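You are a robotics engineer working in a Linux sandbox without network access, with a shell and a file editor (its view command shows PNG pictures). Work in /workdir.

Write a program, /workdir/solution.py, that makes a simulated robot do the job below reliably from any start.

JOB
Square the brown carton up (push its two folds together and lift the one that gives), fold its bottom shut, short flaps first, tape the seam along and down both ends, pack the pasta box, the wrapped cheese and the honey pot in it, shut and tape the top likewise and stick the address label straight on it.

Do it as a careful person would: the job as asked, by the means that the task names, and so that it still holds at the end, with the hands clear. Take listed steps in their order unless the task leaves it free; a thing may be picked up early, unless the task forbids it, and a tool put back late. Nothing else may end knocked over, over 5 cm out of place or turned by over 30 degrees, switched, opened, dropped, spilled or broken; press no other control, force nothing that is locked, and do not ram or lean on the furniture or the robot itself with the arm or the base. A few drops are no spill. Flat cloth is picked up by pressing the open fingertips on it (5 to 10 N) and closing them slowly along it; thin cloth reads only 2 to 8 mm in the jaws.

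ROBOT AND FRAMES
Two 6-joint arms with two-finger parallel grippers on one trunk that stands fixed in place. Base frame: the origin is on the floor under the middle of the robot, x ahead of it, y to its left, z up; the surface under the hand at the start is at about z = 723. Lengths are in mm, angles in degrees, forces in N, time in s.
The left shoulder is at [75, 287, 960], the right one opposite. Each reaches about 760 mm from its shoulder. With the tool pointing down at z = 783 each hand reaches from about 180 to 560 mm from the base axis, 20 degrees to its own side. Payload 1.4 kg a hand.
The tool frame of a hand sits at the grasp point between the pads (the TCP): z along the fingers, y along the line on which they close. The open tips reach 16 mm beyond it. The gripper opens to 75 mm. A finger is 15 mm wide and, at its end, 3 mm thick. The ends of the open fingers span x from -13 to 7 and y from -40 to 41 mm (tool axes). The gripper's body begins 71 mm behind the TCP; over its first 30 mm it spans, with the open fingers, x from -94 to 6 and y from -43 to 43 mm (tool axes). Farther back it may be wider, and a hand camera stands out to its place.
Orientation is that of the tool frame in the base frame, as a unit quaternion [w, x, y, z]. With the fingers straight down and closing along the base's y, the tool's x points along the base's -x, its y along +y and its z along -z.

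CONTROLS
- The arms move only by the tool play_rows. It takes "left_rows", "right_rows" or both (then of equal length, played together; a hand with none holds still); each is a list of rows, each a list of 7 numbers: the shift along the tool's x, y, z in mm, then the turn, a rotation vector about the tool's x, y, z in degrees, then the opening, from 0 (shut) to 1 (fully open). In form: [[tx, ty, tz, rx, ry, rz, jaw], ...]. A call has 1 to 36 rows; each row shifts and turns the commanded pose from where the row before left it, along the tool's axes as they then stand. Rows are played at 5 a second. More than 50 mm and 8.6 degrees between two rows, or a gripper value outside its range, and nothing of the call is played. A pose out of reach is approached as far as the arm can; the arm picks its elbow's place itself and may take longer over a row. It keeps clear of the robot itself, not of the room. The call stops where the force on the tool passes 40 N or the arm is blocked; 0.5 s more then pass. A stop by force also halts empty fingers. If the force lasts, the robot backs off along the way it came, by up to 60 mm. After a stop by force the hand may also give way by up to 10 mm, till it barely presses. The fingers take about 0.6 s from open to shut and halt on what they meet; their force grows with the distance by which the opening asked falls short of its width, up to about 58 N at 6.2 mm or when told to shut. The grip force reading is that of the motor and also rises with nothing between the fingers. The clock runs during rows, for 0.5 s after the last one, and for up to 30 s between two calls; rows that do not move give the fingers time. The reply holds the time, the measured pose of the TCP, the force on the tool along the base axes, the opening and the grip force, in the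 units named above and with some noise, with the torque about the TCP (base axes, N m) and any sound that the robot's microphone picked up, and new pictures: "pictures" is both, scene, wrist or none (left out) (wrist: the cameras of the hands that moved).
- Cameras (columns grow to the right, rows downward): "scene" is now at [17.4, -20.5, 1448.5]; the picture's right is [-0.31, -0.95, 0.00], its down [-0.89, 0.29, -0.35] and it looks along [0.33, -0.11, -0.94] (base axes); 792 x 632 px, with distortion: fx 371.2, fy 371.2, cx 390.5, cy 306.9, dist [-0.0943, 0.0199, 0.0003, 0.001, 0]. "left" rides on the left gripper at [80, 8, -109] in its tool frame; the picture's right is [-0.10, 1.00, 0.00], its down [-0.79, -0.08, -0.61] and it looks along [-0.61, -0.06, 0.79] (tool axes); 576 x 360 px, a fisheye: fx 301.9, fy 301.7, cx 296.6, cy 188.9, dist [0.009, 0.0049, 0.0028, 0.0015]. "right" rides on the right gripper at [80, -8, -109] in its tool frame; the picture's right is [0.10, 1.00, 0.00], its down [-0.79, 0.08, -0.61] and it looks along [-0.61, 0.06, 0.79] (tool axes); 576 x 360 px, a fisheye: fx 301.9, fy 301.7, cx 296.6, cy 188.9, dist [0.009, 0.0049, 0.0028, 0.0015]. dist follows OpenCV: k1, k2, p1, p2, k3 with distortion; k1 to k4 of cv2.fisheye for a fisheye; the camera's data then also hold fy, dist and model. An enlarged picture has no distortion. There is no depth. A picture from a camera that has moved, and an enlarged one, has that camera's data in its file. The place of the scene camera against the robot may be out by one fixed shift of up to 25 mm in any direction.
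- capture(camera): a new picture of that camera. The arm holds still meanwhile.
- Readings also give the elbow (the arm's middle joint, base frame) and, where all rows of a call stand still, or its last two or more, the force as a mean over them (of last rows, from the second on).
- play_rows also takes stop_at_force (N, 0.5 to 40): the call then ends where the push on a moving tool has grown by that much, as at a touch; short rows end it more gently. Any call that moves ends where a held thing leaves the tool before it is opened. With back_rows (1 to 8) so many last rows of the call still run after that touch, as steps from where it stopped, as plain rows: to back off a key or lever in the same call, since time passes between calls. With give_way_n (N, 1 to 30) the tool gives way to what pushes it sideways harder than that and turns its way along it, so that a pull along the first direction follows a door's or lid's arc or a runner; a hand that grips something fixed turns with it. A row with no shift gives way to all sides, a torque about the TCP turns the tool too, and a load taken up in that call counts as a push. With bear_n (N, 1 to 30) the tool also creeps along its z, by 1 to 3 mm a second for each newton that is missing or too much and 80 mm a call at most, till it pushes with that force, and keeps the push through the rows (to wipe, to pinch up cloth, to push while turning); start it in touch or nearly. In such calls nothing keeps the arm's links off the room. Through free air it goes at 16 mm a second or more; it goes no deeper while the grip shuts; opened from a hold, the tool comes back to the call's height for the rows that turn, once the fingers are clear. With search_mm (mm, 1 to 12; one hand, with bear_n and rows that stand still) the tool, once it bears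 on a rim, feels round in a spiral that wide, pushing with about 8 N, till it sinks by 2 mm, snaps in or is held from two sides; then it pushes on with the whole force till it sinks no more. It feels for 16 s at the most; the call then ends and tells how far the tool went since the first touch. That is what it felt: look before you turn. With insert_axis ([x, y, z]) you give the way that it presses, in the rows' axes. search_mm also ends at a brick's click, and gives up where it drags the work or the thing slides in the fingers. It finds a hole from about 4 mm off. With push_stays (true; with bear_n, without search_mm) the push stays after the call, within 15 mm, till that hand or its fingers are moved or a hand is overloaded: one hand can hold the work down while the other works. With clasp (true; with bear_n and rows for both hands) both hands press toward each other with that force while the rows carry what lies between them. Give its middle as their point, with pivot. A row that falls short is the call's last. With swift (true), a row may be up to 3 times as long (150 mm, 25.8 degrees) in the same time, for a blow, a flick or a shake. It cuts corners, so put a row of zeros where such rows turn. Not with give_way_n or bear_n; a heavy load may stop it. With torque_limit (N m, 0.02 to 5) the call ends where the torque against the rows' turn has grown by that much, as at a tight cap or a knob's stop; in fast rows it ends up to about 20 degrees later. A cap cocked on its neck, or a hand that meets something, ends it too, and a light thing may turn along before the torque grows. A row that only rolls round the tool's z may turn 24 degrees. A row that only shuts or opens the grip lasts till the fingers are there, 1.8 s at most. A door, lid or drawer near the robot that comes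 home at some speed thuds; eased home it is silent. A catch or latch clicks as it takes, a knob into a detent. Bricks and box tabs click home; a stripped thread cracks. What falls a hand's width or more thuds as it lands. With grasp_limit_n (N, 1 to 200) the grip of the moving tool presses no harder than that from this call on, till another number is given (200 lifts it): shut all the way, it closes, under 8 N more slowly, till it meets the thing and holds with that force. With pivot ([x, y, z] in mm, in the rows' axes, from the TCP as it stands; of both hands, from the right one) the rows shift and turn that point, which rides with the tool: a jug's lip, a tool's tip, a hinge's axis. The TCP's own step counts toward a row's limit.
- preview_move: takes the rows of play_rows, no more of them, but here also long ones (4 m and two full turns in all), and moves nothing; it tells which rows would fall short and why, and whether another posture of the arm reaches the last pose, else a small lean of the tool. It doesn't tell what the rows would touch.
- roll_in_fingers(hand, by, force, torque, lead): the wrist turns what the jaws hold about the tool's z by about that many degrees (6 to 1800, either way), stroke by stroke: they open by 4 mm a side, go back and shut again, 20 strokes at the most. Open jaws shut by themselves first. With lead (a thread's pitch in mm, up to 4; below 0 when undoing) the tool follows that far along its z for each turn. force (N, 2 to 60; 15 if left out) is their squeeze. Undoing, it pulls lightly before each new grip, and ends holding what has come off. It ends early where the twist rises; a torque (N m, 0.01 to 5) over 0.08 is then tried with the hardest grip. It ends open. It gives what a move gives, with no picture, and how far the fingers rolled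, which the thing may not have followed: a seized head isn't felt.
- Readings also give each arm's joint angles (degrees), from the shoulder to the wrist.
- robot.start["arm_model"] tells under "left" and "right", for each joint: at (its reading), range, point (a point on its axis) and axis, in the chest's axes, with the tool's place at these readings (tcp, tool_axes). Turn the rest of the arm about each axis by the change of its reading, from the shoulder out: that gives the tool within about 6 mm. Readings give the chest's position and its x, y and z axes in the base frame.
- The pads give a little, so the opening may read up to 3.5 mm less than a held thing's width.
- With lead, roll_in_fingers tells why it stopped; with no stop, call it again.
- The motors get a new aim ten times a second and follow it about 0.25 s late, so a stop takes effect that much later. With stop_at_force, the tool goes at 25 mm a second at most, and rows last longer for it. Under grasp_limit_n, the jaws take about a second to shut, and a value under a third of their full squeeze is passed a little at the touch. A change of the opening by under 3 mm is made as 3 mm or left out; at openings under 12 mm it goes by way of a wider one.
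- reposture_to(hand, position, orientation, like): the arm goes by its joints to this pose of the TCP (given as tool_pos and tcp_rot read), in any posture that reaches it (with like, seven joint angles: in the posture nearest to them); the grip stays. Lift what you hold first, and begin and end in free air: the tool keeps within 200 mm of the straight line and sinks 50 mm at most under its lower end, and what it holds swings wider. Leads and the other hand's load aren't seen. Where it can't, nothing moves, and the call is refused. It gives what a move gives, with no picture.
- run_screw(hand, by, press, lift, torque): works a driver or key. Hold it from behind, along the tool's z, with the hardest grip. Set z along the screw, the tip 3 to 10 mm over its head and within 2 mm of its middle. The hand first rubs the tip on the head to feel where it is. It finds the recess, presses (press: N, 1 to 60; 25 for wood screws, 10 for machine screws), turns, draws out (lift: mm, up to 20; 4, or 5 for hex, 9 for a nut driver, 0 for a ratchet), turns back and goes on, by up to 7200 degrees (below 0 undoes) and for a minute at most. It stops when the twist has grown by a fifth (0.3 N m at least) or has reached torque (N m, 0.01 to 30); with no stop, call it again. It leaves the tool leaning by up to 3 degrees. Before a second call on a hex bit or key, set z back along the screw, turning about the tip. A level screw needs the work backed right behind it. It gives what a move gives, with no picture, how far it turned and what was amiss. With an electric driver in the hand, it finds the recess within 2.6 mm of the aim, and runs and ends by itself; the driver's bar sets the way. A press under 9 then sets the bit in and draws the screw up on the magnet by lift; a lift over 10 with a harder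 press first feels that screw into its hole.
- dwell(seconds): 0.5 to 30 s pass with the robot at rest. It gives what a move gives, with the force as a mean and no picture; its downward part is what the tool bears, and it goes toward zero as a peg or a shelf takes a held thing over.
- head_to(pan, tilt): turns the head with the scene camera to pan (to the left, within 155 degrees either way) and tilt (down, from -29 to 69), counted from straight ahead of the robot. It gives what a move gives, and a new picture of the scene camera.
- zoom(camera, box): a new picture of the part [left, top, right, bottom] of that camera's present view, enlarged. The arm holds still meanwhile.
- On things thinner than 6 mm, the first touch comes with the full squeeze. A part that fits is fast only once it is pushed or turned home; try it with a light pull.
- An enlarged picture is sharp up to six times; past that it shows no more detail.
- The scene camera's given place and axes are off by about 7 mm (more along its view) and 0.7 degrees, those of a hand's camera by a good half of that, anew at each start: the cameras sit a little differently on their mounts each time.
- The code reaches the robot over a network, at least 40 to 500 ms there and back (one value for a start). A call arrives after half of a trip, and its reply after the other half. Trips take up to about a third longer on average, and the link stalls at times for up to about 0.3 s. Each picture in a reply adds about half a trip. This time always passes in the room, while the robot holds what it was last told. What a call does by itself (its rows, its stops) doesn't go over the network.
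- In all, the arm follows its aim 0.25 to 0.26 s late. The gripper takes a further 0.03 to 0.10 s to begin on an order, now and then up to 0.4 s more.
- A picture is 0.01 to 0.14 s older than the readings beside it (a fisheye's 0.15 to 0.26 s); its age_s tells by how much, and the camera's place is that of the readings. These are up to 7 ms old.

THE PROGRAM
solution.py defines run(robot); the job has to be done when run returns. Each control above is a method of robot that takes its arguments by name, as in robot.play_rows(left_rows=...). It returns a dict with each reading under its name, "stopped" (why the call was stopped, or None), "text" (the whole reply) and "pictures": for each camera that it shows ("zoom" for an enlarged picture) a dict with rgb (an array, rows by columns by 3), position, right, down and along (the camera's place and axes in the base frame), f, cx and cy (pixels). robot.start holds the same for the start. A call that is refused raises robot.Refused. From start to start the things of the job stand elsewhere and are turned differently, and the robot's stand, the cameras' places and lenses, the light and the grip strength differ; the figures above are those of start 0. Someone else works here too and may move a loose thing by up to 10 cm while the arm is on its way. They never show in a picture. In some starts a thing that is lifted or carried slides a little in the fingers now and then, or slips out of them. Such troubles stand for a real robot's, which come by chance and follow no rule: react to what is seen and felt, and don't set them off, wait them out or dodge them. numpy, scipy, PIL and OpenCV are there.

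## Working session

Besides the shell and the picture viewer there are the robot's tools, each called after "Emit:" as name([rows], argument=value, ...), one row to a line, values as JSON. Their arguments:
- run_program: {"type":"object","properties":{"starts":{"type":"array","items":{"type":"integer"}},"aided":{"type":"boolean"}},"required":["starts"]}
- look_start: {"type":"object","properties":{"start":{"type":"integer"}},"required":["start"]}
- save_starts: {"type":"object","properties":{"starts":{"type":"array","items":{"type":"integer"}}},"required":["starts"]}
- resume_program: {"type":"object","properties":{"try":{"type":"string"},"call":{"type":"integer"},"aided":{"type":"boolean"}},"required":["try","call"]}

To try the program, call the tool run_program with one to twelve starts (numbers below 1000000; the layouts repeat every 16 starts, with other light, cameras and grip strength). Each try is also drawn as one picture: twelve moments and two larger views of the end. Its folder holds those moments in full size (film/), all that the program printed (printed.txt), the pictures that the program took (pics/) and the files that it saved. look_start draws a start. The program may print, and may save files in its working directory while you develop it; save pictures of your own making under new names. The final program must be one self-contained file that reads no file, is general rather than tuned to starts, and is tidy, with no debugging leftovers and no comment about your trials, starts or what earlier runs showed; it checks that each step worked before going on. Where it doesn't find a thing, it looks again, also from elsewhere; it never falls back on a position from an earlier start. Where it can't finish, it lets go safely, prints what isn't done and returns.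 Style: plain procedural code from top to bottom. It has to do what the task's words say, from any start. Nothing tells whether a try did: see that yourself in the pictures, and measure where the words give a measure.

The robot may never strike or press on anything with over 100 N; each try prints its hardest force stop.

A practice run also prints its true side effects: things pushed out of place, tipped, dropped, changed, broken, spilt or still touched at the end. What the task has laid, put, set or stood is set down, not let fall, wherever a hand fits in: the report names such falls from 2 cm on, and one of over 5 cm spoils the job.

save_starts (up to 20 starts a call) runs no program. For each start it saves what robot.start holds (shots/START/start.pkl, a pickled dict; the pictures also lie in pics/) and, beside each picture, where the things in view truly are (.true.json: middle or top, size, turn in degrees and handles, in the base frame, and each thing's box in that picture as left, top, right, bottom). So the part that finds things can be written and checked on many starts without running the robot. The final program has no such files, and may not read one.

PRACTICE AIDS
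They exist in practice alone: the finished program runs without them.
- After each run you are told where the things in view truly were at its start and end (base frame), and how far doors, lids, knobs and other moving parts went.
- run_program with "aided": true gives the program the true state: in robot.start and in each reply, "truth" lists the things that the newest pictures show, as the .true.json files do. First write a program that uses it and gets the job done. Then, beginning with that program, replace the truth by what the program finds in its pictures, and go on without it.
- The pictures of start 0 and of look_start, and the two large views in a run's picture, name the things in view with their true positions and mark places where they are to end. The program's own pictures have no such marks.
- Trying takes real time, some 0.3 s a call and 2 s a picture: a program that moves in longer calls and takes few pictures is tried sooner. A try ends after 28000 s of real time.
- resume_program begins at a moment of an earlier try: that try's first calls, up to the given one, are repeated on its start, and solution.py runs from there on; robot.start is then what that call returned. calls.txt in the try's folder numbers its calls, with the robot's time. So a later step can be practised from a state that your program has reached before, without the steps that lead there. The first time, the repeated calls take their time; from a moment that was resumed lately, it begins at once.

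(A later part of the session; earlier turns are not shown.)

```bash
cd /workdir && cat src/b_motion.py
```

```text
# ---------------------------------------------------------------- moving

LINK = {"robot": None, "reading": None, "heard": []}
WORLD = {"scene": (np.eye(3), np.zeros(3)), "mat": vec(420, 0, MAT_Z), "carton": None, "things": {}, "pan": None}
ARM = {hand: {} for hand in SIDE}


def call(name, **arguments):
    """Uses one of the robot's controls, and keeps its readings and what it heard."""
    try:
        reply = getattr(LINK["robot"], name)(**arguments)
    except LINK["robot"].Refused as refusal:
        raise Trouble(f"{name} was refused: {refusal}")
    if "left_tool_pos" in reply:
        LINK["reading"] = reply
    for line in reply["text"].splitlines():
        if line.startswith("heard:"):
            LINK["heard"] += [sound.strip() for sound in line[6:].split(",")]
    return reply


def read_pose(hand):
    w, x, y, z = LINK["reading"][hand + "_tcp_rot"]
    return vec(*LINK["reading"][hand + "_tool_pos"]), Rotation.from_quat([x, y, z, w]).as_matrix()


def read_joints(hand):
    return joints_for(hand, *read_pose(hand))


def read_gap(hand):
    return LINK["reading"][hand + "_finger_gap"]


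def true_pose(hand, q, errors=None):
    """Where the tool is when the joints read q. Errors: six of the joints, then shift and tilt of the root."""
    errors = ARM[hand]["errors"] if errors is None else errors
    place, axes = chain(hand, q + errors[:6])[:2]
    tilt = turn(vec(*errors[9:11], 0))
    return ROOT[hand] + errors[6:9] + tilt @ (place - ROOT[hand]), tilt @ axes


def pose_of(hand):
    return true_pose(hand, read_joints(hand))


def where(hand, at=TIP):
    place, axes = pose_of(hand)
    return place + axes @ at


def way(place, axes, jaw=None, at=TIP, push=np.zeros(3)):
    """A way point: the tool's point `at` is at the place and pushes with a force; the jaws' gap is in mm."""
    return {"place": place, "axes": axes, "jaw": jaw, "at": at, "push": push}


def shifted(point, shift=np.zeros(3), **changes):
    return {**point, "place": point["place"] + shift, **changes}


def aim(hand, shift=np.zeros(3), **changes):
    """The way point that the hand was last sent to, with changes."""
    return shifted(ARM[hand]["aim"], shift, **changes)


def joints_at(hand, point):
    """What the joints read at a way point."""
    errors = ARM[hand]["errors"]
    untilt = turn(vec(*errors[9:11], 0)).T
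    place = point["place"] - point["axes"] @ point["at"] - ROOT[hand] - errors[6:9]
    return joints_for(hand, ROOT[hand] + untilt @ place, untilt @ point["axes"]) - errors[:6]


def way_at(hand, q, jaw, at=TIP):
    place, axes = true_pose(hand, q)
    return way(place + axes @ at, axes, jaw, at)


def led_joints(hand, point):
    """The joint angles that bring the soft arm to a way point: they lead by what each joint bears."""
    q, load = joints_at(hand, point), ARM[hand]["load"]
    torque = levers(hand, q, point["at"]) @ point["push"]
    if load:
        torque += levers(hand, q, load["middle"]) @ Z * load["weight"]
    return q + np.degrees(torque / 1000 / STIFFNESS)


def command_for(hand, point):
    """The joint angles to ask for; where the wrist is at a limit, the point keeps its place and the tool leans."""
    wanted = led_joints(hand, point) + ARM[hand]["trim"]
    q = np.clip(wanted, LOWEST + 0.7, HIGHEST - 0.7)
    lever = levers(hand, q, point["at"])
    q[:3] += np.linalg.lstsq(lever[:3].T, (wanted - q) @ lever, rcond=0.05)[0]
    return q


def take_over(hand):
    """Goes on from where the hand is, as the robot does at the start and after a stop."""
    arm = ARM[hand]
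    arm["sent"] = read_pose(hand)
    arm["aim"] = way_at(hand, read_joints(hand), arm["aim"]["jaw"], arm["aim"]["at"])


def rows_for(hand, points):
    """Rows, each with the pose that it asks for, one list of them for each way point."""
    place, axes = ARM[hand]["sent"]
    for point in points:
        new_place, new_axes = chain(hand, command_for(hand, point))[:2]
        shift, twist = new_place - place, turn_of(axes.T @ new_axes)
        yield place, axes, shift, twist, float(np.clip(point["jaw"] / JAW_SPAN, 0, 1))
        place, axes = new_place, new_axes
    ARM[hand]["sent"], ARM[hand]["aim"] = (place, axes), point


def play(paths, rest=0, **options):
    """Plays lists of way points, one a row, for one hand or both, and waits for `rest` seconds."""
    steps = {hand: list(rows_for(hand, points + points[-1:] * round(5 * rest))) for hand, points in paths.items()}
    rows = {hand: [] for hand in paths}
    for together in zip(*steps.values()):
        parts = int(max(max(norm(step[2]) / 48, norm(step[3]) / 8.3) for step in together)) + 1
        for hand, (_, axes, shift, twist, jaw) in zip(paths, together):
            for k in range(parts):
                along = (axes @ turn(twist * k / parts)).T @ shift
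                rows[hand].append([*map(float, along / parts), *map(float, twist / parts), jaw])
    for first in range(0, len(rows[hand]), 36):
        reply = call("play_rows", **{hand + "_rows": rows[hand][first:first + 36] for hand in paths}, **options)
        if reply["stopped"] or "out of reach" in reply["text"]:
            for hand in paths:
                take_over(hand)
            raise Trouble(reply["stopped"] or "a pose was out of reach")


def move(paths, mm=20, deg=5, **options):
    """Moves one hand or both straight through their way points, by at most mm and deg a row."""
    last = {hand: ARM[hand]["aim"] for hand in paths}
    fine = {hand: [] for hand in paths}
    for together in zip(*paths.values()):
        legs = {}
        for hand, b in zip(paths, together):
            a = last[hand]
            a = shifted(a, a["axes"] @ (b["at"] - a["at"]), at=b["at"])
            last[hand] = b = {**b, "jaw": a["jaw"] if b["jaw"] is None else b["jaw"]}
            legs[hand] = a, b, turn_of(a["axes"].T @ b["axes"])
        count = max(max((norm(b["place"] - a["place"]) + 2 * norm(b["push"] - a["push"])) / mm, norm(twist) / deg)
                    for a, b, twist in legs.values())
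        for t in np.linspace(0, 1, int(count + 2 - 1e-6) if count > 1 else 2)[1:]:
            for hand, (a, b, twist) in legs.items():
                blend = {key: a[key] + (b[key] - a[key]) * t for key in ("place", "jaw", "push")}
                fine[hand].append({**b, **blend, "axes": a["axes"] @ turn(twist * t)})
    play(fine, **options)


def wait(seconds):
    while seconds > 0:
        call("dwell", seconds=float(np.clip(seconds, 0.5, 30)))
        seconds -= 30


def settle(*hands, within=1.0):
    """Brings free hands to their aim: what the joints fall short by is added to the command."""
    for _ in range(4):
        if all(norm(where(hand, aim(hand)["at"]) - aim(hand)["place"]) < within for hand in hands):
            return
        for hand in hands:
            short = joints_at(hand, aim(hand)) - read_joints(hand)
            ARM[hand]["trim"] = np.clip(ARM[hand]["trim"] + 0.8 * short, -6, 6)
        play({hand: [aim(hand)] for hand in hands}, rest=0.6)


def body_balls(hand, q, jaw, loaded=True):
    """Balls that fill the hand, what it holds and the arm."""
    own = [hand_balls(hand, jaw)] + ([ARM[hand]["load"]["balls"]] if loaded and ARM[hand]["load"] else [])
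    return np.vstack([carried(np.vstack(own), *true_pose(hand, q)), arm_balls(hand, q)])


def surroundings(but=None):
    """The things beside the mat as solids; whatever stands behind the mat counts as one wall."""
    x, y, _ = WORLD["mat"]
    solids = [block((max(x + 180, 605), -700, 0), (1200, y + 10, 1000)), block((x + 180, -700, 0), (1200, y - 100, 1000))]
    return solids + [solid for name, thing in WORLD["things"].items() if name != but for solid in thing["solids"]]


def obstacles():
    """All that a hand on its way keeps clear of. Till the things are found, the table counts as higher."""
    table = block((WORLD["mat"][0] - 185, -700, 0), (1200, 900, MAT_Z if WORLD["things"] else 800))
    return [table] + surroundings() + (list(boards(WORLD["carton"]).values()) if WORLD["carton"] else [])


def ease(hand, points, solids=None):
    """How well the way points suit an arm: its spare degrees, or half its room (mm) if that is less."""
    least = np.inf
    for point in points:
        least = min(least, spare(hand, led_joints(hand, point)))
        if solids and least > -10:
            least = min(least, gap_to_solids(body_balls(hand, joints_at(hand, point), point["jaw"] or 0), solids) / 2)
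    return least


def choose(choices, worth, enough=7):
    """The first of the choices that is worth enough, or else the best."""
    best, most = None, -np.inf
    for choice in choices:
        value = worth(choice)
        if value > most:
            best, most = choice, value
        if most >= enough:
            break
    return best, most


def room_for(hand, jaw):
    """A function that tells how much room (mm) the arm has at given joint angles."""
    solids, other = obstacles(), OTHER[hand]
    other_arm = body_balls(other, read_joints(other), read_gap(other))

    def room(q):
        balls = body_balls(hand, q, jaw)
        return min(gap_to_solids(balls, solids), gap_to_balls(balls, other_arm), 20 + 4 * spare(hand, q))
    return room


def route(hand, corners, pace):
    """Joint angles, one set a row, that ease from corner to corner."""
    path = []
    for a, b in zip(corners, corners[1:]):
        poses = [chain(hand, q)[:2] for q in np.linspace(a, b, 5)]
        length = sum(max(norm(p1 - p0) / 36, norm(turn_of(r0.T @ r1)) / 6.5) for (p0, r0), (p1, r1) in zip(poses, poses[1:]))
        t = np.linspace(0, 1, int(1.25 * length / pace) + 3)[1:]
        path += list(a + np.outer(t - 0.3 * np.sin(2 * np.pi * t) / (2 * np.pi), b - a))
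    return path


def travel(hand, point, rest=0.6):
    """Takes a hand through free air to a way point, round whatever stands between."""
    jaw = aim(hand)["jaw"] if point["jaw"] is None else point["jaw"]
    start, end = (np.clip(joints_at(hand, p), LOWEST, HIGHEST) for p in (aim(hand), point))
    room = room_for(hand, max(jaw, read_gap(hand)))
    ends = [(chain(hand, q)[0], room(q)) for q in (start, end)]
    load = ARM[hand]["load"]

    def lack(q):
        place, axes = chain(hand, q)[:2]
        wanted = min(22, *(there - 3 + 0.15 * norm(place - end_place) for end_place, there in ends))
        lean = np.degrees(np.arccos(np.clip(axes[2] @ load["up"], -1, 1))) - 40 if load and "up" in load else 0
        return max(wanted - room(q), lean)

    dice = np.random.default_rng(0)
    best, least = None, np.inf
    for attempt in range(600):
        stops = np.linspace(start, end, 2 + (attempt > 0) + (attempt > 150))
        stops[1:-1] += dice.normal(size=stops[1:-1].shape) * min(6 + attempt / 5, 30)
        path = route(hand, stops, 0.65 if load else 1)
        worst = 0
        for k in dice.permutation(len(path)):
            worst = max(worst, lack(path[k]))
            if worst >= least:
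                break
        if worst < least:
            best, least = path, worst
        if least <= 0:
            break
    if least > 15:
        raise Trouble(f"the {hand} arm finds no way")
    ARM[hand]["trim"] = np.zeros(6)
    play({hand: [way_at(hand, q, jaw) for q in best[:-1]] + [{**point, "jaw": jaw}]}, rest=rest)


def park(*hands):
    """Takes the hands out to the sides, clear of the scene camera's view."""
    for hand in hands or SIDE:
        point = way(vec(330, 520 * SIDE[hand], 1000), pointing(hand, 10, yaw=35 * SIDE[hand]))
        if norm(aim(hand)["place"] - point["place"]) > 60:
            travel(hand, point, rest=0)
```

```bash
cd /workdir && cat src/c_seeing.py
```

```text
# ---------------------------------------------------------------- pictures

def picture_from(data, hand=None):
    """A picture with its camera set where it truly is, its slopes, and the parts of the robot in its way."""
    eye, axes = vec(*data["position"]), np.column_stack([data["right"], data["down"], data["along"]])
    light = np.log(cv2.GaussianBlur(data["rgb"].astype(np.float32), (0, 0), 1.1) + 12)
    channels = np.dstack([light.mean(2), 2.5 * (light[..., 0] - light[..., 1]), 2 * (light[..., 1] - light[..., 2])])
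    balls = {h: body_balls(h, read_joints(h), read_gap(h), loaded=False) for h in SIDE}
    picture = {"light": light, "slopes": [cv2.Sobel(channels, cv2.CV_32F, 1 - k, k, scale=1 / 8) for k in (0, 1)],
               "size": vec(*light.shape[1::-1]), "focal": vec(data["f"], data.get("fy", data["f"])),
               "centre": vec(data["cx"], data["cy"]), "dist": data.get("dist"), "fisheye": data.get("model") == "fisheye"}
    if hand is None:
        picture.update(eye=WORLD["scene"][0] @ eye + WORLD["scene"][1], axes=WORLD["scene"][0] @ axes)
    else:
        place, tool = read_pose(hand)
        picture.update(hand=hand, joints=read_joints(hand), mount=(tool.T @ (eye - place), tool.T @ axes))
        picture["eye"], picture["axes"] = hand_camera(picture, ARM[hand]["errors"])
        balls[hand] = balls[hand][3:]
    return {**picture, "robot": np.vstack(list(balls.values()))}


def hand_camera(picture, errors):
    """Place and axes of a hand's camera; the last six errors are those of its mount."""
    place, tool = true_pose(picture["hand"], picture["joints"], errors)
    return place + tool @ (picture["mount"][0] + errors[11:14]), tool @ turn(errors[14:17]) @ picture["mount"][1]


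def project(picture, points):
    seen = (points - picture["eye"]) @ picture["axes"]
    flat, k = seen[..., :2], picture["dist"]
    if picture["fisheye"]:
        radius = norm(flat)[..., None] + 1e-9
        angle = np.arctan2(radius, seen[..., 2:])
        flat = flat / radius * angle * np.polyval([*k[::-1], 1], angle ** 2)
    else:
        flat = flat / np.maximum(seen[..., 2:], 1)
        if k is not None and len(k):
            flat = flat * np.polyval([k[1], k[0], 1], (flat ** 2).sum(-1, keepdims=True))
    return picture["centre"] + picture["focal"] * flat


def scene_picture(place, half):
    """An enlarged picture from the scene camera that reaches `half` mm to either side of a place."""
    whole = WORLD["view"]
    reach = np.minimum(half * whole["focal"][0] / ((place - whole["eye"]) @ whole["axes"][:, 2]), whole["size"] / 2 - 1)
    middle = np.clip(project(whole, place), reach, whole["size"] - reach)
    box = [int(v) for v in (*(middle - reach), *(middle + reach))]
    return picture_from(call("zoom", camera="scene", box=box)["pictures"]["zoom"])


def hand_picture(hand):
    return picture_from(call("capture", camera=hand)["pictures"][hand], hand)


def in_view(picture, points, solids):
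    """Which points are in the picture, and behind neither the solids nor the robot."""
    pixels, rays = project(picture, points), points - picture["eye"]
    seen = (pixels > 3).all(1) & (pixels < picture["size"] - 4).all(1) & (rays @ picture["axes"][:, 2] > 10)
    for middle, axes, half in solids:
        start, step, half = (picture["eye"] - middle) @ axes, rays @ axes + 1e-9, np.maximum(half - 0.8, 0.05)
        a, b = (-half - start) / step, (half - start) / step
        enter, leave = np.minimum(a, b).max(1), np.maximum(a, b).min(1)
        seen &= (enter >= leave) | (enter > 1 - 2 / norm(rays)) | (leave < 0)
    to_balls, length = picture["robot"][:, :3] - picture["eye"], norm(rays)[:, None]
    along = rays / length @ to_balls.T
    nearest = np.clip(along, 0, length)
    return seen & ((to_balls ** 2).sum(1) - 2 * nearest * along + nearest ** 2 > (picture["robot"][:, 3] + 3) ** 2).all(1)


def normals_in(picture, points, tangents):
    """The pixels of edge points, and the edges' normals there."""
    pixels = project(picture, points)
    run = project(picture, points + tangents) - pixels
    return pixels, run[:, ::-1] * (1, -1) / (norm(run)[:, None] + 1e-9)


def clearness(slope):
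    slope = np.maximum(slope, 0)
    return slope ** 2 / (slope ** 2 + 0.02 ** 2)


def edge_peaks(picture, pixels, normals, reach, count):
    """Offsets (px) and clearness of the clearest edges along the normals through the pixels."""
    steps, tangents = np.arange(-reach - 1, reach + 2), normals[:, ::-1] * (-1, 1)
    spots = pixels[:, None] + normals[:, None] * steps[:, None]
    gx, gy = (np.mean([cv2.remap(slope, (spots + side * tangents[:, None]).astype(np.float32), None, cv2.INTER_LINEAR)
                       for side in (-3, 0, 3)], 0) for slope in picture["slopes"])
    across, along = (norm(gx * d[:, 0, None, None] + gy * d[:, 1, None, None]) for d in (normals, tangents))
    before, here, after = across[:, :-2], across[:, 1:-1], across[:, 2:]
    height = np.where((here > before) & (here >= after), here - 1.5 * along[:, 1:-1], 0)
    offset = np.clip(steps[1:-1] + 0.5 * (before - after) / np.minimum(before - 2 * here + after, -1e-9), -reach, reach)
    best = np.argsort(-height, 1)[:, :count]
    return np.take_along_axis(offset, best, 1), clearness(np.take_along_axis(height, best, 1))


def fit(picture, model, guess, spread, tries=150):
    """Finds the values, within about `spread` of the guess, that lay a model's edges on those in the picture.

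    model(values) gives edge points, their tangents and the solids that may hide them. The result holds
    the values, their covariance, the count of points in view and the share of these that met an edge.
    """
    dice, eye = np.random.default_rng(0), np.eye(len(guess))
    found = np.zeros(len(guess))
    for stage, (widest, starts) in enumerate(((70, tries), (25, tries // 2), (6, 8), (4, 8))):
        values = guess + found * spread
        points, tangents, solids = model(values)
        seen = in_view(picture, points, solids)
        if seen.sum() < 8:
            return {"values": values, "covariance": np.diag(spread ** 2), "count": 0, "share": 0.0}
        pixels, normals = normals_in(picture, points[seen], tangents[seen])
        gain = np.column_stack([((project(picture, model(values + 0.01 * spread * e)[0][seen]) - pixels) * normals).sum(1)
                                for e in eye]) / 0.01
        reach = int(np.clip(2.2 * np.percentile(norm(gain), 75), 4, widest))
        offsets, clear = edge_peaks(picture, pixels, normals, reach, 7 if stage < 2 else 3)
        squares = (gain[:, :, None] * gain[:, None, :]).reshape(len(gain), -1)
        trials = dice.normal(size=(starts, len(guess)))
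        trials *= (1, dice.random(trials.shape) < 0.3, 0.05, 0.03)[stage]
        trials[0] = 0
        for blur in ((7, 7, 5, 5, 3.5, 3.5, 2.5, 2.5, 1.8, 1.8), (4, 3, 2.5, 2.5, 1.8, 1.8), (2.5, 1.8, 1.3, 1.3, 1.3))[min(stage, 2)]:
            weights = clear * np.exp(-0.5 * ((offsets - (trials @ gain.T)[..., None]) / blur) ** 2)
            targets, weights = offsets[np.arange(len(gain)), weights.argmax(2)], weights.max(2)
            best = (weights.sum(1) - ((trials + found) ** 2).sum(1)).argmax()
            firmness = (weights @ squares).reshape(-1, *eye.shape) / blur ** 2 + 2 * eye
            trials = np.linalg.solve(firmness, ((weights * targets) @ gain / blur ** 2 - 2 * found)[..., None])[..., 0]
        found = found + trials[best]
    return {"values": guess + found * spread, "covariance": np.linalg.inv(firmness[best]) * np.outer(spread, spread),
            "count": int(seen.sum()), "share": float(weights[best].mean())}


def edge_maps(picture, slack):
    """For eight directions, how clear an edge runs that way within `slack` pixels of each pixel."""
    gx, gy = picture["slopes"]
    xx, xy, yy = (cv2.blur((a * b).sum(2), (3, 3)) for a, b in ((gx, gx), (gx, gy), (gy, gy)))
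    maps = []
    for angle in np.arange(8) * 22.5:
        across = np.maximum(xx * cos(angle) ** 2 + xy * sin(2 * angle) + yy * sin(angle) ** 2, 0)
        clear = clearness(np.sqrt(across) - 2.5 * np.sqrt(np.maximum(xx + yy - across, 0))).astype(np.float32)
        maps.append(cv2.GaussianBlur(cv2.dilate(clear, np.ones((slack + 1,) * 2)), (0, 0), 0.4 * slack + 0.3))
    return np.array(maps)


def direction_of(normals):
    return np.round(heading(normals.T) / 22.5).astype(int) % 8


def pixel_values(picture, layers, layer, points):
    """The values of the given layers at the points' pixels; NaN outside the picture."""
    pixels = project(picture, points) + 0.5
    inside = ((pixels > 0) & (pixels < picture["size"])).all(-1)
    pixels = (pixels * inside[..., None]).astype(int)
    return np.where(inside, layers[layer, pixels[..., 1], pixels[..., 0]], np.nan)


def mean_seen(values, unseen):
    return np.nan_to_num(values, nan=unseen).mean(-1)


def colour_contrast(picture, colour, inside, outside):
    """How far, from 0 to 1, the points inside have more of a colour than those outside."""
    layer = (picture["light"] @ colour)[None]
    more = pixel_values(picture, layer, 0, inside) - pixel_values(picture, layer, 0, outside)
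    return mean_seen(np.clip(more, -0.5, 1), 0)


def search(picture, model, middle, reach, yaws, step, paint=None, count=4):
    """The places and turns, within `reach` of the middle, at which a model suits the picture best.

    model(x, y, yaw) gives edges as for fit, and paint(x, y, yaw) what colour_contrast takes.
    """
    xs, ys = (np.arange(-(r // step), r // step + 1) * step for r in np.broadcast_to(reach, 2))
    shifts = np.array([(x, y, 0) for x in xs for y in ys], float)[:, None]
    maps = edge_maps(picture, int(step * picture["focal"][0] / norm(vec(*middle[:2], MAT_Z) - picture["eye"])) + 1)
    scores = []
    for yaw in yaws:
        points, tangents, solids = model(*middle[:2], yaw)
        seen = in_view({**picture, "robot": picture["robot"][:0], "centre": picture["centre"] + 5e3,
                        "size": picture["size"] + 1e4}, points, solids)
        points, tangents = points[seen], tangents[seen]
        direction = direction_of(normals_in(picture, points, tangents)[1])
        scores.append(mean_seen(pixel_values(picture, maps, direction, points + shifts), 0.1))
        if paint:
            colour, inside, outside = paint(*middle[:2], yaw)
            scores[-1] += 0.4 * colour_contrast(picture, colour, inside + shifts, outside + shifts)
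    scores, spots = np.array(scores), []
    for _ in range(count):
        k, i = np.unravel_index(scores.argmax(), scores.shape)
        spots.append(vec(*(middle[:2] + shifts[i, 0, :2]), yaws[k]))
        scores[np.ix_(np.abs(np.array(yaws) - yaws[k]) < 12, norm(shifts[:, 0] - shifts[i, 0]) < 3.5 * step)] = -9
    return spots


# ---------------------------------------------------------------- shapes

def lines(ends, spacing=9):
    """Points and tangents spread along lines."""
    points, tangents = [], []
    for a, b in np.array(ends, float):
        count = max(1, round(norm(b - a) / spacing))
        points += [a + (b - a) * (k + 0.5) / count for k in range(count)]
        tangents += [unit(b - a)] * count
    return np.array(points), np.array(tangents)


def rectangle(a, b, z, x=0):
    corners = [(x - a, -b, z), (x + a, -b, z), (x + a, b, z), (x - a, b, z)]
    return list(zip(corners, corners[1:] + corners[:1]))


def circle(x, y, z, radius, count=24):
    corners = [(x + radius * cos(a), y + radius * sin(a), z) for a in np.arange(count) * 360 / count]
    return list(zip(corners, corners[1:] + corners[:1]))


def post(x, y, low, high, radius):
    """Solids that together come close to an upright cylinder."""
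    return [(vec(x, y, (low + high) / 2), turn(Z * a), vec(0.96 * radius, 0.28 * radius, (high - low) / 2)) for a in range(0, 180, 30)]


def cuboid(a, b, height):
    return rectangle(a, b, 0) + rectangle(a, b, height) + [((x, y, 0), (x, y, height)) for x in (-a, a) for y in (-b, b)]


def shape(edges, solids, colour, inside, outside, spacing=9):
    return {"edges": lines(edges, spacing), "solids": solids, "colour": vec(*colour),
            "inside": np.array(inside, float), "outside": np.array(outside, float)}


def ring(a, b, z, x=0, y=0):
    """Twelve points round a rectangle."""
    return [(x + a * i, y + b * j, z) for i in (-1, -0.33, 0.33, 1) for j in (-1, -0.33, 0.33, 1) if max(abs(i), abs(j)) == 1]


def flat_carton_edges():
    edges = [((-50, -202, 10), (50, -202, 10)), ((-50, 202, 5), (50, 202, 5))]
    for s in (-1, 1):
        edges += [((s * 133.3, -197, 13), (s * 133.3, 37, 13)), ((s * 129.3, 44, 12), (s * 129.3, 198, 7.5)),
                  ((s * 53, -198, 13), (s * 130, -198, 13)), ((s * 50, 199, 7), (s * 126, 199, 7)),
                  ((s * 55, 37, 13), (s * 130, 37, 13)), ((s * 52, 43, 12), (s * 126, 43, 12))]
    return edges


ROLL, ROLLER, ROLLER_RADIUS = vec(129, 27, 29), vec(235, -34, 29), 12.0
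SHAPES = {
    "mat": shape(rectangle(175, 225, 0), [], (-4, 4, 0), ring(165, 215, 0), ring(185, 235, 0), 10),
    "flat carton": shape(flat_carton_edges(), [block((-137, -208, -2), (137, 208, 5))], (4, -4, 0),
                         ring(120, 190, 12), ring(145, 215, 0), 10),
    "pasta box": shape(cuboid(55, 26, 60), [block((-55, -26, 0), (55, 26, 60))], (-1.3, 0, 1.3),
                       ring(44, 17, 60), ring(85, 65, 30), 6),
    "wrapped cheese": shape(rectangle(33, 18, 40) + rectangle(48.5, 23.5, 38.5), [block((-47, -22, 0), (47, 22, 38))],
                            (1.7, -1.7, 0), ring(24, 13, 40), ring(42, 21.5, 40), 6),
    "honey pot": shape(circle(0, 0, 63, 25) + circle(0, 0, 53, 25) + circle(0, 0, 2, 25), post(0, 0, 0, 63, 25),
                       (1, 1, -2), ring(13, 13, 63)[::2] + ring(13, 13, 25)[::2], ring(55, 55, 30), 6),
    "tape gun": shape(circle(*ROLL[:2], 56, 37.5) + circle(*ROLL[:2], 56, 54) + circle(*ROLL[:2], 59, 14.5, 10)
                      + circle(*ROLLER[:2], 56, ROLLER_RADIUS, 10)
                      + [((-58, y, z), (60, y, z)) for y, z in ((-10, 43), (9.3, 15))],
                      [block((-61, -9, 16), (65, 9, 42)), block((200, -44, 3), (246, -5, 54))] + post(*ROLL[:2], 0, 55, 54),
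                      (2.5, -2.5, 0), ring(19, 19, 55, *ROLL[:2])[::2] + ring(50, 4, 44)[::2],
                      ring(50, 50, 55, *ROLL[:2])[::2] + ring(70, 45, 29)[::2]),
    "label": shape(rectangle(57, 38, 75) + rectangle(59, 60, 74, 26)[:3],
                   [block((-33, -60, 0), (85, 60, 73)), block((-57, -38, 72), (-30, 38, 74))], (0.4, 0.4, 0.4), ring(36, 34, 75, 17), ring(45, 50, 75, 27), 7),
}


def placed(name, place, axes):
    """The edge points, tangents and solids of a thing at a pose."""
    points, tangents = SHAPES[name]["edges"]
    solids = [(place + axes @ middle, axes @ own, half) for middle, own, half in SHAPES[name]["solids"]]
    return place + points @ axes.T, tangents @ axes.T, solids


def painted(name, place, axes):
    return SHAPES[name]["colour"], *(place + SHAPES[name][part] @ axes.T for part in ("inside", "outside"))


def likeness(thing):
    return thing["share"] * min(1, thing["count"] / 30) + 0.5 * thing["colour"]


def locate(picture, name, middle, reach, yaws, step=5, floor=TABLE_Z, behind=()):
    """Looks for a thing that stands near the middle; gives its place, its turn and how well it fits."""
    def pose(x, y, yaw):
        return vec(x, y, floor), turn(Z * yaw)

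    def model(*values):
        points, tangents, solids = placed(name, *pose(*values))
        return points, tangents, solids + list(behind)

    found = []
    for spot in search(picture, lambda *v: placed(name, *pose(*v)), middle, reach, yaws, step, lambda *v: painted(name, *pose(*v))):
        result = fit(picture, lambda v: model(*v), spot, vec(step, step, 4 if len(yaws) > 1 else 0.5), 40)
        place, axes = pose(*result["values"])
        found.append({"place": place, "axes": axes, "yaw": result["values"][2], "solids": placed(name, place, axes)[2],
                      "share": result["share"], "count": result["count"],
                      "colour": float(colour_contrast(picture, *painted(name, place, axes)))})
    return max(found, key=likeness)
```

```bash
cd /workdir && cat src/e_carton.py src/f_look.py src/g_square.py
```

```text
# ---------------------------------------------------------------- the carton

LENGTH, WIDTH, HEIGHT, FLAP, BOARD = 244.0, 164.0, 102.0, 80.5, 4.0
FAR, NEAR, LEFT, RIGHT = range(4)


def carton_at(place, axes, upper=(0, 0, 0, 0), lower=(0, 0, 0, 0), shear=0.0):
    """A carton that rests on the mat. Its own x runs along the seam and its z along the tube.

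    Flaps are listed as far, near (the short ones), left and right; 0 is upright and 90 shut.
    """
    carton = {"middle": vec(*place[:2], 0), "axes": axes, "shear": shear, "upper": vec(*upper), "lower": vec(*lower)}
    lowest = min(middle[2] - np.abs(own[2]) @ half for middle, own, half in boards(carton).values())
    carton["middle"][2] = MAT_Z - lowest
    return carton


def yaw_of(carton):
    """The heading of the seam; of a lying carton, that of the tube."""
    return heading(carton["axes"][:, 0 if carton["axes"][2, 2] > 0.7 else 2])


def wall(carton, side):
    """A wall's middle, its inward normal, its direction and its half length."""
    along, across, _ = carton["axes"].T
    slant = sin(carton["shear"]) * along + cos(carton["shear"]) * across
    s = 1 if side in (FAR, LEFT) else -1
    if side in (FAR, NEAR):
        normal = cos(carton["shear"]) * along - sin(carton["shear"]) * across
        return carton["middle"] + s * LENGTH / 2 * along, -s * normal, slant, WIDTH / 2
    return carton["middle"] + s * WIDTH / 2 * slant, -s * across, along, LENGTH / 2


def hinge(carton, side, end=1):
    """The middle of a flap's crease; end is 1 for the upper flaps and -1 for the lower."""
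    return wall(carton, side)[0] + end * carton["axes"][:, 2] * (HEIGHT / 2 - (4 if side in (FAR, NEAR) else 0))


def boards(carton):
    """The walls and flaps as solids, under (side, 0) and (side, end)."""
    solids, up = {}, carton["axes"][:, 2]
    for side in range(4):
        middle, inward, along, half = wall(carton, side)
        solids[side, 0] = middle, np.column_stack([up, along, inward]), vec(HEIGHT / 2 - (4 if side in (FAR, NEAR) else 0), half, BOARD / 2)
        for end, angle in ((1, carton["upper"][side]), (-1, carton["lower"][side])):
            out, face = end * up * cos(angle) + inward * sin(angle), inward * cos(angle) - end * up * sin(angle)
            solids[side, end] = (hinge(carton, side, end) + out * FLAP / 2, np.column_stack([out, along, face]),
                                 vec(FLAP / 2, half - 5, BOARD / 2))
    return solids


# Edge points in a board's own axes, as parts of its half sizes, with the axis that each edge runs along.
FLAP_RIM = [(x, y, 0) for x in np.linspace(-0.7, 0.85, 7) for y in (-1, 1)]
FLAP_EDGES = {count: np.array(FLAP_RIM + [(1, y, 1) for y in np.linspace(-0.93, 0.93, count)]) for count in (15, 22)}
CREASE_EDGES = {count: np.array([(-1, y, 1) for y in np.linspace(-0.93, 0.93, count)]) for count in (15, 22)}
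CORNER_EDGES = np.array([(x, y * 1.008, 0) for x in np.linspace(-0.85, 0.85, 9) for y in (-1, 1)])


def board_edges(solid, marks):
    middle, axes, half = solid
    return middle + (marks[:, :2] * half[:2]) @ axes[:, :2].T, axes.T[marks[:, 2].astype(int)]


def carton_edges(carton, bent):
    """Edge points, tangents and solids of the carton. Only the creases listed as bent show as edges."""
    solids, edges = boards(carton), []
    for (side, end), solid in solids.items():
        count = 15 if side in (FAR, NEAR) else 22
        if end == 1 or end == -1 and carton["lower"][side] < 45:
            edges.append(board_edges(solid, FLAP_EDGES[count]))
        if (side, end) in bent:
            edges.append(board_edges(solid, CREASE_EDGES[count]))
        if not end and side in (LEFT, RIGHT):
            edges.append(board_edges(solid, CORNER_EDGES))
    return np.vstack([e[0] for e in edges]), np.vstack([e[1] for e in edges]), list(solids.values())


def bent_creases(carton):
    return [(side, end) for end, key in ((1, "upper"), (-1, "lower")) for side in range(4) if abs(carton[key][side]) > 25]


def varied(carton, x, y, yaw=0, shear=0, upper=0):
    return carton_at(vec(x, y), turn(Z * yaw) @ carton["axes"], carton["upper"] + upper, carton["lower"], carton["shear"] + shear)


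def best_flap_angle(picture, maps, carton, side, usual, leeway):
    """The angle at which an upper flap's edges are seen best."""
    marks, scores = FLAP_EDGES[15 if side in (FAR, NEAR) else 22], {}
    for angle in np.arange(usual - 2.5 * leeway, usual + 2.5 * leeway, 2.0):
        upper = carton["upper"].copy()
        upper[side] = angle
        solids = boards({**carton, "upper": upper})
        points, tangents = board_edges(solids[side, 1], marks)
        seen = in_view(picture, points, solids.values())
        clear = pixel_values(picture, maps, direction_of(normals_in(picture, points, tangents)[1]), points)
        scores[angle] = (clear[seen] - 0.3).sum() - 0.7 * ((angle - usual) / leeway) ** 2
    return max(scores, key=scores.get)


def locate_carton(picture, guess, reach=30, swing=10, shear=0.3, flaps=4):
    """Fits the carton to a picture, from a guess; the other arguments tell how far that may be off."""
    flaps, bent, found = np.broadcast_to(flaps, 4) + 0.1, bent_creases(guess), []
    maps = edge_maps(picture, 2)
    yaws = np.arange(-(swing // 2.5), swing // 2.5 + 1) * 2.5
    for spot in search(picture, lambda *v: carton_edges(varied(guess, *v), bent), guess["middle"], reach, yaws, 5, count=2):
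        values = vec(*spot, 0, 0, 0, 0, 0)
        for spread in (vec(5, 5, 2, shear, *np.minimum(flaps, 8)), vec(2, 2, 1, min(shear, 2), *np.minimum(flaps, 3))):
            result = fit(picture, lambda v: carton_edges(varied(guess, *v[:4], v[4:]), bent), values, spread, 60)
            values = result["values"]
            carton = varied(guess, *values[:4], values[4:])
            for side in np.flatnonzero((flaps > 5) & (spread[0] > 2)):
                carton["upper"][side] = best_flap_angle(picture, maps, carton, side, guess["upper"][side], flaps[side])
                values[4 + side] = carton["upper"][side] - guess["upper"][side]
        found.append({**carton, "share": result["share"], "count": result["count"]})
    return max(found, key=lambda carton: carton["share"])


# ---------------------------------------------------------------- finding things

# Where a thing is looked for first, from the middle of the mat, how far round there, and at which turns.
ZONES = {"pasta box": (vec(-30, 420, 0), vec(290, 240), np.arange(-90, 90, 6)),
         "wrapped cheese": (vec(-30, 420, 0), vec(290, 240), np.arange(-90, 90, 6)),
         "label": (vec(170, 330, 0), vec(200, 200), np.arange(-44, 45, 4)),
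         "honey pot": (vec(-50, -440, 0), vec(220, 200), np.zeros(1)),
         "tape gun": (vec(-90, -320, 0), vec(150, 150), np.arange(-45, 46, 3))}


def turn_head(pan):
    if WORLD["pan"] != pan:
        WORLD["pan"], WORLD["view"] = pan, picture_from(call("head_to", pan=pan, tilt=58)["pictures"]["scene"])


def locate_again(picture, name, thing, reach):
    turns = thing["yaw"] + np.arange(-6, 7, 3) if len(ZONES[name][2]) > 1 else [0]
    return locate(picture, name, thing["place"], reach, turns, 3, behind=boards(WORLD["carton"]).values() if WORLD["carton"] else ())


def close_picture(name, thing):
    points = placed(name, thing["place"], thing["axes"])[0]
    middle = (points.min(0) + points.max(0)) / 2
    return scene_picture(middle, norm(points - middle).max() + 60)


def find_thing(name):
    """Finds a thing with the scene camera. If in doubt, it looks farther round, with the head turned."""
    offset, reach, yaws = ZONES[name]
    middle, found = WORLD["mat"] + offset, []
    park()
    for pan, more in ((0, 0), (round(heading(middle) / 2), 100), (round(heading(middle)), 40)):
        turn_head(pan)
        rough = locate(scene_picture(middle, reach.max() + more + 110), name, middle, reach + more, yaws, 6)
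        found.append(locate_again(close_picture(name, rough), name, rough, 9))
        if likeness(found[-1]) > 0.8:
            break
    turn_head(0)
    thing = max(found, key=lambda one: likeness(one) + 0.1 * (one is found[0]))
    #D seen_thing(name, thing, len(found))
    if likeness(thing) < 0.55:
        raise Trouble(f"the {name} is not to be seen")
    WORLD["things"][name] = thing
    return thing


def confirmed(hand, name):
    """Looks at a thing with the camera of the hand over it; gives nothing if it has been moved meanwhile."""
    thing, picture = WORLD["things"][name], hand_picture(hand)
    now = locate_again(picture, name, thing, 15)
    #D e = placed(name, now['place'], now['axes']); save(name, picture, e[0], e[2]); refresh(); seen_thing(name, now, 0); print('     shift', now['place'] - thing['place'])
    if likeness(now) > 0.55 and now["share"] > 0.4 and norm(now["place"] - thing["place"]) < 14:
        WORLD["things"][name] = now
        return now


def survey():
    for name in ZONES:
        find_thing(name)


def look_at_flat(near):
    """The flat carton, looked for close to where it lay and, if it is not there, farther round."""
    for reach, swing, step in ((12, 6, 4), (130, 45, 7)):
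        flat = locate(scene_picture(near["place"], 270 + reach), "flat carton", near["place"], reach,
                      near["yaw"] + np.arange(-swing, swing + 1, 3), step, MAT_Z)
        #D print('  flat', flat['place'][:2], flat['yaw'], '%.2f %.2f' % (flat['share'], flat['colour']), flat['count'])
        if flat["share"] > 0.55:
            return flat
    raise Trouble("the flat carton is not to be seen")


def look_at_carton(guess=None, shear=2, flaps=5):
    """Parks the hands and finds the carton; shear and flaps tell how far the guess may be off in these."""
    guess = WORLD["carton"] = guess or WORLD["carton"]
    park()
    picture = scene_picture(guess["middle"], 290)
    near, far = (locate_carton(picture, guess, reach, swing, shear, flaps) for reach, swing in ((30, 10), (120, 25)))
    carton = far if far["share"] > near["share"] + 0.04 else near
    #D seen_carton(picture, guess, carton, near, far, shear, flaps)
    if carton["share"] < 0.33:
        raise Trouble("the carton is not as it should be")
    WORLD["carton"] = carton
    return carton


def track_carton(guess):
    """Finds the carton close to a guess with the hands where they are; if they hide it, the guess stands."""
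    now = locate_carton(scene_picture(guess["middle"], 290), guess, 20, 5, 0.3, 0)
    #D print('  track', '%.2f' % now['share'], now['count'], now['middle'] - guess['middle'], yaw_of(now) - yaw_of(guess), '|', now['middle'].round(), round(yaw_of(now)), true_carton())
    WORLD["carton"] = now if now["count"] > 60 and now["share"] > 0.4 else guess
    return WORLD["carton"]


def has_moved(carton):
    """Whether the carton has left its place since it was found; the hands stay where they are."""
    now = locate_carton(scene_picture(carton["middle"], 290), carton, 5, 0, 0.3, 2)
    #D print('  still', '%.2f' % now['share'], now['count'], now['middle'] - carton['middle'])
    return now["count"] > 50 and (now["share"] < 0.6 * carton["share"] or norm(now["middle"] - carton["middle"]) > 9)
# ---------------------------------------------------------------- squaring the carton up

ANCHOR, HOOK = vec(7, 3, 16), vec(7, -JAW_SPAN / 2, 16)
# A stance is a hand's pitch, roll and spin.
STANCES = {"left": [vec(pitch, roll, spin) for spin in (0, -25, 25) for roll in (25, 15) for pitch in (10, 0, 20, 30, -10)],
           "right": [vec(pitch, 15, 0) for pitch in (10, 0, 20, 30)]}
TUBE_YAW, LEFT_STANCE, RIGHT_STANCE = -10, vec(15, 20, 0), vec(15, 15, 0)


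def lying_tube(base, yaw, angle):
    """The carton on its side, opened by an angle; base is the middle of the wall that it lies on."""
    axes = turn(Z * yaw) @ np.column_stack([Y, Z, X])
    return carton_at(base - axes[:, 0] * WIDTH / 2 * cos(angle), axes, shear=angle - 90)


def anchor_way(base, yaw, stance, squeeze=0, out=0, up=0):
    """The shut left fingers at the carton's left fold, planted on the mat unless they are up."""
    left = turn(Z * yaw) @ Y
    push = -squeeze * left if up else -0.8 * squeeze * left - (5 + 0.3 * squeeze) * Z
    return way(base + left * (126 + out) + Z * up, pointing("left", *stance, yaw), 0, ANCHOR, push)


def hook_way(base, yaw, stance, angle, squeeze=0, out=0, up=0):
    """The open right fingers astride the right fold, squeezing it toward the left one."""
    left, steep = turn(Z * yaw) @ Y, max(angle, 75)
    fold = base - left * (122 + 160 * cos(angle)) + Z * (4 + 160 * sin(angle))
    tip = fold + np.interp(angle, (10, 80), (0.6, 22)) * (left * cos(steep) / sin(steep) - Z)
    return way(tip - left * out + Z * up, pointing("right", *stance, yaw), JAW_SPAN, HOOK, squeeze * unit(base + 122 * left - fold))


def flat_base(flat, offset):
    return flat["place"] + flat["axes"] @ vec(offset, 80, 0)


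def fold_stance(hand, flat, offset):
    """The best stance for a hand at its fold of the flat carton, and how well that suits it."""
    base, yaw = flat_base(flat, offset), flat["yaw"]

    def ways(stance):
        if hand == "left":
            return [anchor_way(base, yaw, stance, 20, out=4), anchor_way(base, yaw, stance, up=45)]
        return [hook_way(base, yaw, stance, 2, 20, out=8, up=-4), hook_way(base, yaw, stance, 27), hook_way(base, yaw, stance + 8 * X, 85)]
    return choose(STANCES[hand], lambda stance: ease(hand, ways(stance), surroundings()))


def shove_flat(flat, hand):
    """Pushes the flat carton by a flap's edge, away from what stands too close on a hand's side."""
    offset, _ = choose((-70, 70, -90, 90, -115, 115), lambda offset: fold_stance(hand, flat, offset)[1])
    stance, _ = fold_stance(hand, flat, offset)
    base, yaw = flat_base(flat, offset), flat["yaw"]
    start = anchor_way(base, yaw, stance, out=3, up=3) if hand == "left" else hook_way(base, yaw, stance, 2, out=5, up=-5)
    inward = -SIDE[hand] * Y
    travel(hand, shifted(start, 60 * Z))
    move({hand: [shifted(start, 8 * Z)]}, mm=12)
    settle(hand)
    move({hand: [start, shifted(start, 50 * inward), shifted(start, 44 * inward + 10 * Z), shifted(start, 44 * inward + 90 * Z)]}, mm=9)
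    park(hand)


def reach_folds():
    """Brings the fingers over the two folds; gives the base, the yaw and the hands' stances."""
    for _ in range(6):
        flat = WORLD["flat"] = look_at_flat(WORLD["flat"])
        offset, _ = choose((-10, -25, 10, -40, 25, 40), lambda offset: min(fold_stance(hand, flat, offset)[1] for hand in SIDE), 6)
        plans = {hand: fold_stance(hand, flat, offset) for hand in SIDE}
        tight = min(SIDE, key=lambda hand: plans[hand][1])
        #D print('  folds', offset, {h: (p[0], round(p[1])) for h, p in plans.items()})
        if plans[tight][1] < 3:
            park()
            shove_flat(flat, tight)
            continue
        base, yaw, left, right = flat_base(flat, offset), flat["yaw"], plans["left"][0], plans["right"][0]
        travel("left", anchor_way(base, yaw, left, out=3, up=45), rest=0)
        travel("right", hook_way(base, yaw, right, 2, out=8, up=40))
        if norm(look_at_flat(flat)["place"] - flat["place"]) < 5:
            return base, yaw, left, right
    raise Trouble("the fingers find no room at the carton's folds")


def crack_open(base, yaw, left, right, heights):
    """Pushes the folds together and lifts the right one; tells whether the carton opens.

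    It opens best when pushed at its upper layer, so the right finger starts high and goes lower while it slips over.
    """
    def squeeze(angle, newtons, mm=8):
        move({"left": [anchor_way(base, yaw, left, newtons)], "right": [hook_way(base, yaw, right, angle, newtons, up=up)]}, mm=mm, rest=0.4)
        #D tell('sq', up, angle, newtons, off('left'), off('right'), norm(where("left", ANCHOR) - where("right", HOOK)), force('right'))
        return norm(where("left", ANCHOR) - where("right", HOOK))

    move({"left": [anchor_way(base, yaw, left, out=3, up=7)]}, mm=10, rest=0.6)
    settle("left")
    for up in heights:
        try:
            move({"left": [anchor_way(base, yaw, left, out=2)] * 2,
                  "right": [hook_way(base, yaw, right, 2, out=8, up=up + rise) for rise in (10, 0)]}, mm=12, rest=0.6)
            settle("right", within=0.8)
            span = squeeze(2, 7, 5)
            if span > 389 and span - squeeze(2, 29) < 22:
                squeeze(10, 29, 5)
                if 7 < span - squeeze(27, 12) < 28:
                    return True
                squeeze(8, 5)
        except Trouble:
            break
    move({"left": [anchor_way(base, yaw, left, out=3, up=rise) for rise in (3, 45)],
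          "right": [hook_way(base, yaw, right, 2, out=8, up=rise) for rise in (15, 50)]}, mm=12)
    return False


def tube_station():
    """Where the carton has room to be leant over and stood up."""
    def room(base):
        points = carton_edges(lying_tube(base, TUBE_YAW, 140), [(side, end) for side in range(4) for end in (-1, 1)])[0]
        return gap_to_solids(np.column_stack([points, np.zeros(len(points))]), surroundings())
    return choose([vec(x, y, MAT_Z) for y in range(0, -101, -20) for x in (465, 450)], room, 12)[0]


def carry_tube(base, yaw, left, right):
    """Slides the carton, squeezed between the hands, to its station."""
    station = tube_station()
    steps = [(base + (station - base) * t, yaw + (TUBE_YAW - yaw) * t, t) for t in np.linspace(0, 1, 5)]
    move({"left": [anchor_way(b, y, left + (LEFT_STANCE - left) * t, 10, up=10) for b, y, t in steps],
          "right": [hook_way(b, y, right + (RIGHT_STANCE - right) * t, 85, 10) for b, y, t in steps]}, mm=9, deg=3, rest=0.4)
    #D tell('carried', station, off('left'), off('right'))
    return station


def lean_tube(base, angle):
    """Leans the carton's walls past upright for a while, so that they spring back to square."""
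    left = turn(Z * TUBE_YAW) @ Y

    def pressed(now):
        push = 9 * (left * cos(now) - Z * sin(now)) + 4 * (left * sin(now) + Z * cos(now))
        return {**hook_way(base, TUBE_YAW, RIGHT_STANCE, now), "push": push}

    move({"left": [anchor_way(base, TUBE_YAW, LEFT_STANCE, out=10, up=14)], "right": [pressed(85)]}, mm=8)
    move({"left": [aim("left", -110 * aim("left")["axes"][:, 2])]})
    WORLD["carton"] = lying_tube(base, TUBE_YAW, 88)
    park("left")
    move({"right": [pressed(now) for now in np.linspace(85, angle, 7)]}, mm=10)
    wait(14)
    #D tell('leant', angle, off('right'), force('right'))
    move({"right": [hook_way(base, TUBE_YAW, RIGHT_STANCE, now, up=5) for now in np.linspace(angle, 85, 7)]}, mm=12)
    move({"right": [aim("right", 60 * Z)]})
    return look_at_carton(lying_tube(base, TUBE_YAW, 90), shear=8, flaps=3)


def take_tube(tube):
    """Takes the open carton between the hands again; gives what carry_tube takes."""
    yaw, angle = yaw_of(tube), 90 + tube["shear"]
    base = vec(*wall(tube, RIGHT)[0][:2], MAT_Z)
    travel("left", anchor_way(base, yaw, LEFT_STANCE, out=14, up=45), rest=0)
    travel("right", hook_way(base, yaw, RIGHT_STANCE, angle, out=12, up=50))
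    move({"left": [anchor_way(base, yaw, LEFT_STANCE, out=14, up=10), anchor_way(base, yaw, LEFT_STANCE, 10, up=10)],
          "right": [hook_way(base, yaw, RIGHT_STANCE, angle, out=12, up=3), hook_way(base, yaw, RIGHT_STANCE, angle, 10)]}, mm=9)
    return base, yaw, LEFT_STANCE, RIGHT_STANCE


def square_up():
    for highest in (0, -0.8, 3):
        base, yaw, left, right = reach_folds()
        if crack_open(base, yaw, left, right, highest - 1.5 * np.arange(6)):
            break
    else:
        raise Trouble("the carton does not open")
    steps = [(angle, np.interp(angle, (27, 85), (12, 8))) for angle in range(35, 86, 10)]
    move({"left": [anchor_way(base, yaw, left, newtons) for _, newtons in steps],
          "right": [hook_way(base, yaw, right + X * angle / 11, angle, newtons) for angle, newtons in steps]}, mm=10, rest=0.4)
    #D tell('open', off('left'), off('right'))
    angle = 132
    tube = lean_tube(carry_tube(base, yaw, left, right + 8 * X), angle)
    for _ in range(3):
        if tube["shear"] > -4:
            return
        angle = min(angle - 1.2 * tube["shear"], 152)
        tube = lean_tube(carry_tube(*take_tube(tube)), angle)
    if tube["shear"] < -8:
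        raise Trouble("the carton does not stay square")
```

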